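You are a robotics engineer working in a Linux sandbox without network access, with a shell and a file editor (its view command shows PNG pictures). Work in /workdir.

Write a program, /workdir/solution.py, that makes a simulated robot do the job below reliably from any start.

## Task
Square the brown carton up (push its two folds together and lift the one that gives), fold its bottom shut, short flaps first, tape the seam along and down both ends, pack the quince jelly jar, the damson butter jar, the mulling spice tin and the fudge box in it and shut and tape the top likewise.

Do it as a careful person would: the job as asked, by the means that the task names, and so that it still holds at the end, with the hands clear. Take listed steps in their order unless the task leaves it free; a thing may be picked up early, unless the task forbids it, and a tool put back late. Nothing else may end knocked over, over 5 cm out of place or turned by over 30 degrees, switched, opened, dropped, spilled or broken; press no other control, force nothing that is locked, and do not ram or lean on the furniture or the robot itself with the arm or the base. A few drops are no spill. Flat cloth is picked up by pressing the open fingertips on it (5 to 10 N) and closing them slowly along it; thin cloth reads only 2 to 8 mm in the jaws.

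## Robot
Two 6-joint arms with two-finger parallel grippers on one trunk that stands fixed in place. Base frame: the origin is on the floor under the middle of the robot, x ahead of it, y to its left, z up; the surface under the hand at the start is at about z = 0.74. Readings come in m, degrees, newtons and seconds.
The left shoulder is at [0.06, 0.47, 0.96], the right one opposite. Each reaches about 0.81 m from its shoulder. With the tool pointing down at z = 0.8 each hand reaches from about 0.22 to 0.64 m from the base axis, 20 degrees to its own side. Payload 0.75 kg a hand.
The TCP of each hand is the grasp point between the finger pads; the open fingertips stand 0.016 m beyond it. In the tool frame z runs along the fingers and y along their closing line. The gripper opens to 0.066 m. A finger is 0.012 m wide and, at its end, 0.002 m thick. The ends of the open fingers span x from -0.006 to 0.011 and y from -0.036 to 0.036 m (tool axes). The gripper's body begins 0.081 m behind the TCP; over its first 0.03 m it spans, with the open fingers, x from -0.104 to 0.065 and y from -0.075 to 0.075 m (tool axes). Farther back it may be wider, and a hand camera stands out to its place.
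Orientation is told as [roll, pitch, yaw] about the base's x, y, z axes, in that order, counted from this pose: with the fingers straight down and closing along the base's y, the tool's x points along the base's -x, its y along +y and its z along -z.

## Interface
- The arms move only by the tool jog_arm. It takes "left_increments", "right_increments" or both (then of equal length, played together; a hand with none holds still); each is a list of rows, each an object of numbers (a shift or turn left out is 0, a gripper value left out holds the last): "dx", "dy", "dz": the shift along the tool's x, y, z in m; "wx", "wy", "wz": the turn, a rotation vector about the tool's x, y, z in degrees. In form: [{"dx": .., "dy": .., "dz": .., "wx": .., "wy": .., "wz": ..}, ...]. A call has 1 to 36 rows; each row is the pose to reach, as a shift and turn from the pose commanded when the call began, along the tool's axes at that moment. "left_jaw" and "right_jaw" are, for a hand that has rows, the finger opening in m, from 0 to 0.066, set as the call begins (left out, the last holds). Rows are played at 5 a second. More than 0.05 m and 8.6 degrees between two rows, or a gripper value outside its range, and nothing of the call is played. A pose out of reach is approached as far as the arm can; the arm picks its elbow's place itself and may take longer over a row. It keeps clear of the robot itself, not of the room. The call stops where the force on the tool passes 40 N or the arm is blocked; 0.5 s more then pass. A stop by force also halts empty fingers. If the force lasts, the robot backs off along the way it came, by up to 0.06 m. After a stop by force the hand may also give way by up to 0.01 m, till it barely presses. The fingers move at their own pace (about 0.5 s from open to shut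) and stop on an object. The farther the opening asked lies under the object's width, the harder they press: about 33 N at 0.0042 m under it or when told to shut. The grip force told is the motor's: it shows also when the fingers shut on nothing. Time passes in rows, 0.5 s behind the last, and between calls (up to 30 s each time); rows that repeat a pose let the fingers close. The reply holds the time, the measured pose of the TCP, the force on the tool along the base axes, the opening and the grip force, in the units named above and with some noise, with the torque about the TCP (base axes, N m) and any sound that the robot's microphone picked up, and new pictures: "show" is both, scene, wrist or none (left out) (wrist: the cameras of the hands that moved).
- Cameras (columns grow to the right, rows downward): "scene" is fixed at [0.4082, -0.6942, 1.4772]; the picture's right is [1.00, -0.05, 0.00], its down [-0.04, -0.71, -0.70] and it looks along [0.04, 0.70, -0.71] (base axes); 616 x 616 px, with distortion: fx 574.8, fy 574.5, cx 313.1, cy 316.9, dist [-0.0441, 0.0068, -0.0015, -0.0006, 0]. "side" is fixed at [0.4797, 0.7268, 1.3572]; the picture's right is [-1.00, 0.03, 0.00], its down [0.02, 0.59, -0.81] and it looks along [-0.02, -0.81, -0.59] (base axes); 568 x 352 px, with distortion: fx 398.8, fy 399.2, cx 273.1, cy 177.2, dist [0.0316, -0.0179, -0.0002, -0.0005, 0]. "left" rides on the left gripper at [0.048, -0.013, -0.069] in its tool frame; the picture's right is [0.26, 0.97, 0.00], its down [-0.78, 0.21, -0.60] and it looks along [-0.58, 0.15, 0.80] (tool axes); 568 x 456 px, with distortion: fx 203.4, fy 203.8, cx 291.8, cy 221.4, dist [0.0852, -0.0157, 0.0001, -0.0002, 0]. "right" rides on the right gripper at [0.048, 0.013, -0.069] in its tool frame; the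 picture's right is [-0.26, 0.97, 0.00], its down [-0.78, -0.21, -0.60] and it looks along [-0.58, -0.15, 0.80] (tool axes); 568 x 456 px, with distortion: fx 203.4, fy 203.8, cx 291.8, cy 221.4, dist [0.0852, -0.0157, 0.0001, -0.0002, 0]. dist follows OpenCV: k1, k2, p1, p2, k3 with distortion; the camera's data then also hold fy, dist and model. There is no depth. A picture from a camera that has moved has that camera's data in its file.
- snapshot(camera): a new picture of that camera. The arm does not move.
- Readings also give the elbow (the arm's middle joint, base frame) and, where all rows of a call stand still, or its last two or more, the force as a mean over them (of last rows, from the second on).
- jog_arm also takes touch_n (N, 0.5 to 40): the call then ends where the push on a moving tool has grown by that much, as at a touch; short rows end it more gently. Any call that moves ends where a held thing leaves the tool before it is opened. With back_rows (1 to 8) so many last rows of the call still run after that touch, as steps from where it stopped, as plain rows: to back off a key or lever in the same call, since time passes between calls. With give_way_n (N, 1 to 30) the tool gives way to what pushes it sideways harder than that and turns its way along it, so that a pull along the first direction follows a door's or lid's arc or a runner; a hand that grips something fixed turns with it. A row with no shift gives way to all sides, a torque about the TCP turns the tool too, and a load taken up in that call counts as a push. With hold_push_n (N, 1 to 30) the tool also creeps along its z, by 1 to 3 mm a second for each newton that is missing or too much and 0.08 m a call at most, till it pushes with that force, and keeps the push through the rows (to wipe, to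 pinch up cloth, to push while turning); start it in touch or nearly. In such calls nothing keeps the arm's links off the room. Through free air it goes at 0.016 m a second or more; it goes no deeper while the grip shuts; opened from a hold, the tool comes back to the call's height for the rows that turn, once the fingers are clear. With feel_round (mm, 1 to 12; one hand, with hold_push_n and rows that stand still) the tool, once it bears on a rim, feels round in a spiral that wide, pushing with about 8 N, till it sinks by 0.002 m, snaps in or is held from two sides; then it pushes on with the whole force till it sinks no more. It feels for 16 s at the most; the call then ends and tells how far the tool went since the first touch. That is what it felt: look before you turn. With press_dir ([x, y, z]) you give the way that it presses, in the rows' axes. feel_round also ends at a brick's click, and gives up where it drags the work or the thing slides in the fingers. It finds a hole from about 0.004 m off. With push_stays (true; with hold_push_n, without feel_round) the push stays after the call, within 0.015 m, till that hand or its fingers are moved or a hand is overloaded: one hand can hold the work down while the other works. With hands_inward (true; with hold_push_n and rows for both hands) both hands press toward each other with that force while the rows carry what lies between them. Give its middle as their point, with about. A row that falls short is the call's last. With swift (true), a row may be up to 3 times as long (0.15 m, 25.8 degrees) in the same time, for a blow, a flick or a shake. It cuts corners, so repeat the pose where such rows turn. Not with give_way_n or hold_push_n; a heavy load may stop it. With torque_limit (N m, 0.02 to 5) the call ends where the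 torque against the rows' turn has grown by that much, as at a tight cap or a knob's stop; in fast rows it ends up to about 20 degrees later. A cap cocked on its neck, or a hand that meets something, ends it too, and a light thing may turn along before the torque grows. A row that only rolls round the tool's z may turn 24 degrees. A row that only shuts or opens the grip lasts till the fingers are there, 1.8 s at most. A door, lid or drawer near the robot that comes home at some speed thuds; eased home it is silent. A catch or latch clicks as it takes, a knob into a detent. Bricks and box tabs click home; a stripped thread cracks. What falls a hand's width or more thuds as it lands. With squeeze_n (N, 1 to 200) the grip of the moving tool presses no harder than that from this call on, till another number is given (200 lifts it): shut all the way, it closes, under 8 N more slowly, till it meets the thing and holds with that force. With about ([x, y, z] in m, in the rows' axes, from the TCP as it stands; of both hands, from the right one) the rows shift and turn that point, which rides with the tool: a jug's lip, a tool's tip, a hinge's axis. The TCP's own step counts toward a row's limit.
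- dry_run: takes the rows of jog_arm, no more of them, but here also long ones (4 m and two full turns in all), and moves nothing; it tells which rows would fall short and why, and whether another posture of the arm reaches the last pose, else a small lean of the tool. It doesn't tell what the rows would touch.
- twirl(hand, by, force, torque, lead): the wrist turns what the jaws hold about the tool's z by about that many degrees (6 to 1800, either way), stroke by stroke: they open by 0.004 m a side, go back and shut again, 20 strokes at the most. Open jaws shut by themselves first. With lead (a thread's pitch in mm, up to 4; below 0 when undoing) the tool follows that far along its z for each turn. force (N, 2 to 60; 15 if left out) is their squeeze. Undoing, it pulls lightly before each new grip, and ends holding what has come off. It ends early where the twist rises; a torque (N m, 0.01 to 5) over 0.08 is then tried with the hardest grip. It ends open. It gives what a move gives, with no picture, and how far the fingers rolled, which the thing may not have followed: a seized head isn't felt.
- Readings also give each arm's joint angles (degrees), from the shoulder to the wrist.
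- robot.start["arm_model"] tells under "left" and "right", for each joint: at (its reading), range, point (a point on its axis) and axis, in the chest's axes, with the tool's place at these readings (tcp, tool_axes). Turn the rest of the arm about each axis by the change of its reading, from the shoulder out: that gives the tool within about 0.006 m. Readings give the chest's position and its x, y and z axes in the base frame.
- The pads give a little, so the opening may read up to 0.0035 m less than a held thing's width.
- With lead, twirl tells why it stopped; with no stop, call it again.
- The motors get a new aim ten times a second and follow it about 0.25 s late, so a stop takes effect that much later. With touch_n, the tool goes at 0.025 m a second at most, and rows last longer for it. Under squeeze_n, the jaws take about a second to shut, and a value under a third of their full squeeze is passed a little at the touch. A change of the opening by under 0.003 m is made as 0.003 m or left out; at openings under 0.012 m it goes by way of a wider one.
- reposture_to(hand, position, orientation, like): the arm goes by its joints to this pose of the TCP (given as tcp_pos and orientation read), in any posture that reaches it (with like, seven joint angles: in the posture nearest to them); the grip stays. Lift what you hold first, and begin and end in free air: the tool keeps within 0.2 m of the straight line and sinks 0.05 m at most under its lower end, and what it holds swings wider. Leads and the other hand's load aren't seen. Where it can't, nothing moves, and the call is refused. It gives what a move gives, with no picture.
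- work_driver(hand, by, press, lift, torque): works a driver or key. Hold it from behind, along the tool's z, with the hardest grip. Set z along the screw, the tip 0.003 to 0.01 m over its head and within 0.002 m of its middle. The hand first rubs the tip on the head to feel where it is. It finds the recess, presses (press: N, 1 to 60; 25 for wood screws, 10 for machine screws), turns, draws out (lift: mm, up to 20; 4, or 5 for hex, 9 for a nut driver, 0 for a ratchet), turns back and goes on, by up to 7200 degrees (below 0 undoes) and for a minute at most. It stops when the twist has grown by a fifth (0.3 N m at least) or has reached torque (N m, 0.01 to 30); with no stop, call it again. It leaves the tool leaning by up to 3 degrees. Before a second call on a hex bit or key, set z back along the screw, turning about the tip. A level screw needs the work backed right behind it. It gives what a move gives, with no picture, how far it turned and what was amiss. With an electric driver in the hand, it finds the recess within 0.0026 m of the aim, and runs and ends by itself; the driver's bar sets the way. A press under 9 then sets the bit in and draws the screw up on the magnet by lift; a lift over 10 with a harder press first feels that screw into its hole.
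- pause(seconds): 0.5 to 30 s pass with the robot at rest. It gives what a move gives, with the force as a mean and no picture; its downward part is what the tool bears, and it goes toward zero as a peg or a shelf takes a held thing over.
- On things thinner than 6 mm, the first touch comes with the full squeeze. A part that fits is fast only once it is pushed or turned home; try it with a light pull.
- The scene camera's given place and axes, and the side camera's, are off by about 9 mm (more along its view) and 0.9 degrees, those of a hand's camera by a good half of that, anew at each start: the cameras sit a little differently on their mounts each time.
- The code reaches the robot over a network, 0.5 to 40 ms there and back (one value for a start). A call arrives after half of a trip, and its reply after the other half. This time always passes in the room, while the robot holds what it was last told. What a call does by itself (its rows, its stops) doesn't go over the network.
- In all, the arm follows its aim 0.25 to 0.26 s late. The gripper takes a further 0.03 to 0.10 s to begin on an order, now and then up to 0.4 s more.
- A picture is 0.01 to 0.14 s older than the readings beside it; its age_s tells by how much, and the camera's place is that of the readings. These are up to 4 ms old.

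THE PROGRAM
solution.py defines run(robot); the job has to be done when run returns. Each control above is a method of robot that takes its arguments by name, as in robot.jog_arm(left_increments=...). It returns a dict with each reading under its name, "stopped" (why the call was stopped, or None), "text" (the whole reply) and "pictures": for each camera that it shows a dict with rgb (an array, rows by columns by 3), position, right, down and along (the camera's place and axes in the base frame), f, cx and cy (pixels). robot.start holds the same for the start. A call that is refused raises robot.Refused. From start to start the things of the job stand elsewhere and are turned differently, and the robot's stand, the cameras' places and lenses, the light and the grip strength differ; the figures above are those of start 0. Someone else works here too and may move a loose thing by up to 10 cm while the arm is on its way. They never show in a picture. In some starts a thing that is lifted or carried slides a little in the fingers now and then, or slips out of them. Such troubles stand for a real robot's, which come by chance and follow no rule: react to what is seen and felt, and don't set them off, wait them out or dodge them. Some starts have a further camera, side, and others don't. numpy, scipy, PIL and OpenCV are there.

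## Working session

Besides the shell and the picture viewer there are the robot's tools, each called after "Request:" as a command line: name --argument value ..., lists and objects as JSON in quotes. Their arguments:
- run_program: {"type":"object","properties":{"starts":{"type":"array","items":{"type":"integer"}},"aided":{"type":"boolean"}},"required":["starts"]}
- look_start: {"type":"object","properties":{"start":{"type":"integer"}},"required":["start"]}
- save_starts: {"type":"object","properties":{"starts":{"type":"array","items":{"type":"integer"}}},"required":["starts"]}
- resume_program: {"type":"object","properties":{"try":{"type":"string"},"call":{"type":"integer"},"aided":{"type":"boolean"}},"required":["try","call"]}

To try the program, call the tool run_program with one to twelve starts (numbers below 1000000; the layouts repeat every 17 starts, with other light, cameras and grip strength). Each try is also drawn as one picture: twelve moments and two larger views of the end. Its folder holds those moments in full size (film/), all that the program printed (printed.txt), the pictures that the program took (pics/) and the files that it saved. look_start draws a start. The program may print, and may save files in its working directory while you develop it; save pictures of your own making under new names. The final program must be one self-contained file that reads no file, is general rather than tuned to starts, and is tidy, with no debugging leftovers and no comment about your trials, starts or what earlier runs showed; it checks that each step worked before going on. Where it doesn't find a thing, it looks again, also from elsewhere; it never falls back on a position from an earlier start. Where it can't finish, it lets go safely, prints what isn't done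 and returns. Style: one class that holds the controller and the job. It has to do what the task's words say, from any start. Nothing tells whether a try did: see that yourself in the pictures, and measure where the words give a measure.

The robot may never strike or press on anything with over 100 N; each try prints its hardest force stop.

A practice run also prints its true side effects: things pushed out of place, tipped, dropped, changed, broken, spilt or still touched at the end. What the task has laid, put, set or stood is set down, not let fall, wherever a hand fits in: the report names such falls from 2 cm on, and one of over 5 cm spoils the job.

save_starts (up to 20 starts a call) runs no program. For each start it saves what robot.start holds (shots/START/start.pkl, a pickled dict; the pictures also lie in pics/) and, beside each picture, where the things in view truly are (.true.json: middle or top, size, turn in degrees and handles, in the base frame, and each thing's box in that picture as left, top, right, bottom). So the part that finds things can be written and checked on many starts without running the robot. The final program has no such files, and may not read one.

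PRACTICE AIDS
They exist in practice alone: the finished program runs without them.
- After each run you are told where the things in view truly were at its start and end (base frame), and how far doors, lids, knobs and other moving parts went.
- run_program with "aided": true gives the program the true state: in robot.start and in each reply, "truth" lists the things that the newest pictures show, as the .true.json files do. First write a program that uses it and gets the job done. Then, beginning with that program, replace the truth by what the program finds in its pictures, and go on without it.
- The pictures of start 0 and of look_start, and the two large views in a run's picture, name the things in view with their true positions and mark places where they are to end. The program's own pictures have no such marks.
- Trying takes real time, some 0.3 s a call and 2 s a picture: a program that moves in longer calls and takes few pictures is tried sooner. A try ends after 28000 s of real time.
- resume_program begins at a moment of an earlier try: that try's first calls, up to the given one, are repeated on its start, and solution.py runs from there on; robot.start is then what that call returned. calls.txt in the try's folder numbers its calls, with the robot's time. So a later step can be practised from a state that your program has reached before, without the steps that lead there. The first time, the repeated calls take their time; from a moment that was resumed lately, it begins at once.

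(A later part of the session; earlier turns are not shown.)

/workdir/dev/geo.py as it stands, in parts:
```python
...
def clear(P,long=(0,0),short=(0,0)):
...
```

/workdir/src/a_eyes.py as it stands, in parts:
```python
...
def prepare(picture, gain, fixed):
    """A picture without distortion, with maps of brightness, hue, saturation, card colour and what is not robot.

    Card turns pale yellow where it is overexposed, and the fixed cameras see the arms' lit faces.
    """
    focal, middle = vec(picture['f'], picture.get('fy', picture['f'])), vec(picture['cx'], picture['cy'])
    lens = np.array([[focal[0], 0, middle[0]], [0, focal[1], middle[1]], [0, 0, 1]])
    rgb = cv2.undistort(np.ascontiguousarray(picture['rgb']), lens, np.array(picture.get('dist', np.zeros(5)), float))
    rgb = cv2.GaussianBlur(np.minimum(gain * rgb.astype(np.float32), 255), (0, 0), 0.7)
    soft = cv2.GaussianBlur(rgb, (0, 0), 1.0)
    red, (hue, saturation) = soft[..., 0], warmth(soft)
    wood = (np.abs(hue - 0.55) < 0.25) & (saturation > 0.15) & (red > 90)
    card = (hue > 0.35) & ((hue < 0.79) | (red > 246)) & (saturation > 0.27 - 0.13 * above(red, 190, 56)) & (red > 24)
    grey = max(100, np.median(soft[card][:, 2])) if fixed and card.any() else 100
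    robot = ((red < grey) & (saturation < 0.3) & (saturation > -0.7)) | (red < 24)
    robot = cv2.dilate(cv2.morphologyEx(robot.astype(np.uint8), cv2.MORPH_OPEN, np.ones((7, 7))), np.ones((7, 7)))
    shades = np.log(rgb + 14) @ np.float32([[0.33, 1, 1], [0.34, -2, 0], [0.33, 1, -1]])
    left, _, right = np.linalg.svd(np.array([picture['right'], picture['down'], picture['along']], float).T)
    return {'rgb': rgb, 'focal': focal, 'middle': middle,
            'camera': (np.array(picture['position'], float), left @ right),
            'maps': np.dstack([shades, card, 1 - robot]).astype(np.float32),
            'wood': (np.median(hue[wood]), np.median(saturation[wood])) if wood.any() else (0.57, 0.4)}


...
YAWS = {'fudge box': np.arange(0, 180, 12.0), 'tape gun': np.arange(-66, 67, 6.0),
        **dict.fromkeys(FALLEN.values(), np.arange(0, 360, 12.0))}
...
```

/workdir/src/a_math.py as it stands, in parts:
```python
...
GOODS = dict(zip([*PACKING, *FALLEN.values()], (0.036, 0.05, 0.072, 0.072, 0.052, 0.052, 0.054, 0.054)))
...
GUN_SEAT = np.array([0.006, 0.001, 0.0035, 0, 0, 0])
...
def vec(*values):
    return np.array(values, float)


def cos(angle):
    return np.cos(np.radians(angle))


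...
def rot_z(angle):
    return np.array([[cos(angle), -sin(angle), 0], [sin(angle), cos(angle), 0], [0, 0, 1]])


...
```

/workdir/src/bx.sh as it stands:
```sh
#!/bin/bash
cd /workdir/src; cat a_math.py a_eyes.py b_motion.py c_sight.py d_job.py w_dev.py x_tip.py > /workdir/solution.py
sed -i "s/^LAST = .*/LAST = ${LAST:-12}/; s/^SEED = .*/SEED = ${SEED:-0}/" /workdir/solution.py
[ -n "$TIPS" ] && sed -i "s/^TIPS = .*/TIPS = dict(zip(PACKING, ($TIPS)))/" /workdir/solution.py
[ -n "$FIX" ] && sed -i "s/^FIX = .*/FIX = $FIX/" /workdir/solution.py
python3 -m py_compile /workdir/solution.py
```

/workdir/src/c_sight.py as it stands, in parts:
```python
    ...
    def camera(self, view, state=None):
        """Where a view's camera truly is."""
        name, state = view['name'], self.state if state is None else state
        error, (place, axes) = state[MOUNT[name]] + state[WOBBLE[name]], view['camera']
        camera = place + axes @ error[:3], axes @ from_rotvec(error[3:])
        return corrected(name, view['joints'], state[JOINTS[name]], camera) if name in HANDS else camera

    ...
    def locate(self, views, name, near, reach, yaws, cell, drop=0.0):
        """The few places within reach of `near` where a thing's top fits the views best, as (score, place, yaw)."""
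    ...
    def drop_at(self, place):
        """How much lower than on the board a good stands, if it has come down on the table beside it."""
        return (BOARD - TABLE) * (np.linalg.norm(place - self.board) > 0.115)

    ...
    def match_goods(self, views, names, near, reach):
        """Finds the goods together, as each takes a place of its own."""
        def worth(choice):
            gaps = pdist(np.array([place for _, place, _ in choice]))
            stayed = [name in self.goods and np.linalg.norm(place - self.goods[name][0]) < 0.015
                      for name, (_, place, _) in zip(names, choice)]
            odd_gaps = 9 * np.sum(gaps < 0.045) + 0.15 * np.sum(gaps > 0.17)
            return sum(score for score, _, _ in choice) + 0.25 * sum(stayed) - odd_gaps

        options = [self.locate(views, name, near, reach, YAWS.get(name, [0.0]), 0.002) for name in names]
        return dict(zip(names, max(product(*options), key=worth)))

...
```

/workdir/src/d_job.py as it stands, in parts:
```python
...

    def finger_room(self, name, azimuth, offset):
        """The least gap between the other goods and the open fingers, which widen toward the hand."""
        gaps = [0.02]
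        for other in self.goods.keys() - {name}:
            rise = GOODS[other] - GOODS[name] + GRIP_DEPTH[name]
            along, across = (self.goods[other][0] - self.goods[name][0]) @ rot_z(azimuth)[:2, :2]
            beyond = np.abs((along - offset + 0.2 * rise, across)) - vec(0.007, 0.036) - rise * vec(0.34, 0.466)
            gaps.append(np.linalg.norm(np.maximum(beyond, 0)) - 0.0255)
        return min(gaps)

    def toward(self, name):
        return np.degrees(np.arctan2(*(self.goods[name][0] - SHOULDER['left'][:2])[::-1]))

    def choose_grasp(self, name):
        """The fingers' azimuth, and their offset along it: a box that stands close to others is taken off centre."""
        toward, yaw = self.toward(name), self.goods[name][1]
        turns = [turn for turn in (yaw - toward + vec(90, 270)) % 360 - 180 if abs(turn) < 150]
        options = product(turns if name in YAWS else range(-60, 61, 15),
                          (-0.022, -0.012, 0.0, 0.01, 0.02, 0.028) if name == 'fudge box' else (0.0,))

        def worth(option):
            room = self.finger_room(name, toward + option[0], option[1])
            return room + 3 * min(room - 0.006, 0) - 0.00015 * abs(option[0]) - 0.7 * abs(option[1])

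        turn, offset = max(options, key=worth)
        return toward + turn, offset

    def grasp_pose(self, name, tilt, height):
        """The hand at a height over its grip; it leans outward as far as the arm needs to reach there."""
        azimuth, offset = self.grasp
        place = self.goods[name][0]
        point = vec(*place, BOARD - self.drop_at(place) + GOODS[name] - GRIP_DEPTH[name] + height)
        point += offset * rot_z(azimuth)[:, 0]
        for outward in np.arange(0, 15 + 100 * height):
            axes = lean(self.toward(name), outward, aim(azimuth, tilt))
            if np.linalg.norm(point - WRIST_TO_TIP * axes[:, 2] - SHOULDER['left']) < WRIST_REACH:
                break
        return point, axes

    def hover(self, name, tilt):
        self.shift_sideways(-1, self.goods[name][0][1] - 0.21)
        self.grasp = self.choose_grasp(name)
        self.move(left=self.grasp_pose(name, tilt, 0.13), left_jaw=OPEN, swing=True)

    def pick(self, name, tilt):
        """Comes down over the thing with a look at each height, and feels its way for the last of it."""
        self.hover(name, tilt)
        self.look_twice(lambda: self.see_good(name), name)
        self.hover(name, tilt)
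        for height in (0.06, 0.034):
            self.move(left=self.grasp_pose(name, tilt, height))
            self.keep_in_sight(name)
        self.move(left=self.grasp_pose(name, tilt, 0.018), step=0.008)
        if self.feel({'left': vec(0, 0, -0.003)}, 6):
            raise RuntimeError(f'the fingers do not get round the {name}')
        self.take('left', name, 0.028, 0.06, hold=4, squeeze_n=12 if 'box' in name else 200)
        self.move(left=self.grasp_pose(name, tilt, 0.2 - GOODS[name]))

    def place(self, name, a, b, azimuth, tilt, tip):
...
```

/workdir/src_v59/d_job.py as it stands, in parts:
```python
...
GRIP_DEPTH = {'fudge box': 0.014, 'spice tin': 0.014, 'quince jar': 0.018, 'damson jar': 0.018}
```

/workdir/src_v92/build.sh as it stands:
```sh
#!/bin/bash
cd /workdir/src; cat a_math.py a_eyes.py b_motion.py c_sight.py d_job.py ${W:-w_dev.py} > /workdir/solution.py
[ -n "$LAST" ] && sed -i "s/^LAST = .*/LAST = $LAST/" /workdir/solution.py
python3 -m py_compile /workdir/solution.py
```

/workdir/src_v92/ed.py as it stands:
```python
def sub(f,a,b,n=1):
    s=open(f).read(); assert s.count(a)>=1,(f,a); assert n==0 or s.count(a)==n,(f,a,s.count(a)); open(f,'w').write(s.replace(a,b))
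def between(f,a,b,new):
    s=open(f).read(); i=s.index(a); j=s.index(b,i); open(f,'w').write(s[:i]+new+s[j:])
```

View /tmp/m.png

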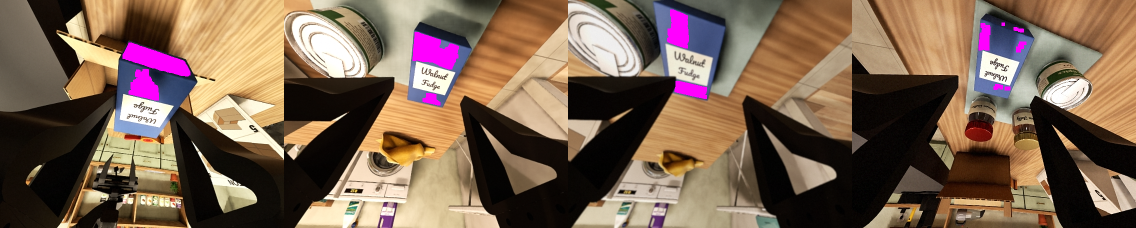

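```bash
cd /workdir/src; sed -n '/def init_sight/,/^$/p' c_sight.py; python3 - <<'E'
from ed import *
sub('a_eyes.py',"(saturation > -0.7)) | (red < 24)","(saturation > (-0.7 if fixed else -0.45))) | (red < 24)")
between('c_sight.py',"        \"\"\"Finds the goods together, as each","        options = [self.locate(views, name, near, reach","""        \"\"\"Finds the goods together, as each takes a place of its own outside the carton.\"\"\"
        def worth(choice):
            places = np.array([place for _, place, _ in choice])
            gaps, inside = pdist(places), np.all(np.abs(places - self.centre) < (0.13, 0.1), axis=1)
            stayed = [name in self.goods and np.linalg.norm(place - self.goods[name][0]) < 0.015
                      for name, place in zip(names, places)]
            oddness = 9 * np.sum(gaps < 0.045) + 9 * np.sum(inside) + 0.15 * np.sum(gaps > 0.17)
            return sum(score for score, _, _ in choice) + 0.25 * sum(stayed) - oddness

""")
between('d_job.py',"    def finger_room(","    def toward(","""    def finger_room(self, name, azimuth, offset):
        \"\"\"The least gap between the other goods and the open fingers, which widen toward the hand, or its camera.\"\"\"
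        gaps, place = [0.02], self.goods[name][0]
        for other in self.goods.keys() - {name}:
            rise = GOODS[other] - GOODS[name] + GRIP_DEPTH[name] + self.drop_at(place)
            along, across = (self.goods[other][0] - place) @ rot_z(azimuth)[:2, :2] - (offset, 0)
            parts = [np.abs((along + 0.2 * rise, across)) - vec(0.007, 0.036) - rise * vec(0.34, 0.466)]
            if rise > 0.055:
                parts.append(np.abs((along + 0.06, across + 0.013)) - vec(0.015, 0.022))
            gaps += [np.linalg.norm(np.maximum(beyond, 0)) - 0.0255 for beyond in parts]
        return min(gaps)

""")
between('d_job.py',"    def choose_grasp(","    def grasp_pose(","""    def choose_grasp(self, name):
        \"\"\"The fingers' azimuth, and their offset along it: a box that stands close to others is taken off centre.\"\"\"
        toward, yaw = self.toward(name), self.goods[name][1]
        sides = np.arange(90, 450, 90 if 'tin' in name else 180)
        turns = [turn for turn in (yaw - toward + sides) % 360 - 180 if abs(turn) < 150]
        options = product(turns if name in YAWS else range(-60, 61, 15),
                          (-0.022, -0.012, 0.0, 0.01, 0.02, 0.028) if name == 'fudge box' else (0.0,))

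        def worth(option):
            turn, offset = option
            room = self.finger_room(name, toward + turn, offset)
            failed = any(cos(toward + turn - azimuth) > 0.9 and offset == other for azimuth, other in self.tried)
            return room + 3 * min(room - 0.006, 0) - 0.00015 * abs(turn) - 0.7 * abs(offset) - 0.015 * failed

        turn, offset = max(options, key=worth)
        return toward + turn, offset

""")
sub('d_job.py',"""        self.hover(name, tilt)
        for height in (0.06, 0.034):""","""        self.hover(name, tilt)
        self.tried.append(self.grasp)
        for height in (0.06, 0.034):""")
sub('d_job.py',"""squeeze_n=12 if 'box' in name else 200)
""","""squeeze_n=12 if 'box' in name else 200)
        self.tried.clear()
""")
E
grep -n "self.grasp\b.*=\|self.goods.*= {}" b_motion.py c_sight.py; sed -n '/def __init__/,/^$/p' b_motion.py
```

```text
    def init_sight(self):
        self.cameras = [name for name in CAMERAS if name in self.robot.start['pictures']]
        self.gains = {name: exposure_gain(self.robot.start['pictures'][name]) for name in self.cameras}
        self.state, self.doubt = np.zeros(STATE_SIZE), first_doubt()
        self.rng = np.random.default_rng(0)
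        self.centre, self.turn, self.skew, self.rim, self.flaps = None, 0.0, 3.3 - 90, None, np.zeros(4)
        self.flap_doubt = np.ones(4)
        self.goods, self.gun, self.gun_seat = {}, None, GUN_SEAT

b_motion.py:15:        self.taken_at, self.grasp = dict(self.goal), None
c_sight.py:11:        self.goods, self.gun, self.gun_seat = {}, None, GUN_SEAT
    def __init__(self, robot):
        self.robot = robot
        self.reading = robot.start
        self.init_sight()
        self.joints = {hand: self.read_joints(hand) for hand in HANDS}
        self.goal = {hand: self.pose(hand) for hand in HANDS}
        self.sent = dict(self.goal)
        self.sense = {hand: np.zeros(6) for hand in HANDS}
        self.held = {hand: None for hand in HANDS}
        self.taken_at, self.grasp = dict(self.goal), None
        self.slackened = set()
        self.gun_lifted = False
        self.rips, self.most_rips, self.aside = 0, 0, 0.0
```

```bash
cd /workdir/src; python3 - <<'E'
from ed import *
sub('b_motion.py',"self.taken_at, self.grasp = dict(self.goal), None","self.taken_at, self.grasp, self.tried = dict(self.goal), None, []")
sub('c_sight.py',"self.goods, self.gun, self.gun_seat = {}, None, GUN_SEAT","self.goods, self.board, self.gun, self.gun_seat = {}, None, None, GUN_SEAT")
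E
grep -n -A2 "^def cos\|^cos" a_math.py | head -4; W=z_final.py bash build.sh; python3 unused.py; bash build.sh; timeout 500 python3 fake2.py 2>&1 | tail -3 | cut -c1-200; FIX=False SEED=3 TIPS=2,2,1,1 LAST=12 bash bx.sh
```

```text
65:def cos(angle):
66-    return np.cos(np.radians(angle))
67-
method __init__
func run
1986 lines; over 130: 0 over 120: 0 120
14 fold_short_flaps 1332 hands : 17 layouts, worst (0, 15)
16 hold_beside_seam 1574 hands : 0:29 2:29 7:29 14:29
16 lift_gun 1525 left fast joint : 17 layouts, worst (0, -21)
```

```bash
cd /workdir/src; ls; cat bx.sh; cat build.sh; ls ../runs | tail -5; head -c 600 ../solution.py
```

```text
a_eyes.py
a_math.py
b_motion.py
build.sh
bx.sh
c_sight.py
d_job.py
ed.py
fake2.py
guns.json
t1.py
t2.py
unused.py
w_dev.py
wrap.py
x_flip.py
x_pop.py
x_sh.py
x_tape.py
x_tip.py
x_tip_jars.txt
z_final.py
#!/bin/bash
cd /workdir/src; cat a_math.py a_eyes.py b_motion.py c_sight.py d_job.py w_dev.py x_tip.py > /workdir/solution.py
sed -i "s/^LAST = .*/LAST = ${LAST:-12}/; s/^SEED = .*/SEED = ${SEED:-0}/" /workdir/solution.py
[ -n "$TIPS" ] && sed -i "s/^TIPS = .*/TIPS = dict(zip(PACKING, ($TIPS)))/" /workdir/solution.py
[ -n "$FIX" ] && sed -i "s/^FIX = .*/FIX = $FIX/" /workdir/solution.py
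python3 -m py_compile /workdir/solution.py
#!/bin/bash
cd /workdir/src; cat a_math.py a_eyes.py b_motion.py c_sight.py d_job.py ${W:-w_dev.py} > /workdir/solution.py
[ -n "$LAST" ] && sed -i "s/^LAST = .*/LAST = $LAST/" /workdir/solution.py
python3 -m py_compile /workdir/solution.py
096_start420
096_start421
096_start422
096_start423
096_start424
"""Erects a flat carton, tapes its bottom, packs four goods in it and tapes its top.

A pose is a pair (point between the fingertips, tool axes). The standing carton's own
coordinates are a along the seam, b to the left of it and h up from the rim.
"""
import re
from functools import partial
from itertools import product

import cv2
import numpy as np
from scipy.ndimage import gaussian_filter1d, maximum_filter1d
from scipy.optimize import minimize
from scipy.spatial.distance import pdist
from scipy.spatial.transform import Rotation

HANDS = ('left', 'right')
TABLE = 0.74

# Arms
SHOULDER = {'l
```

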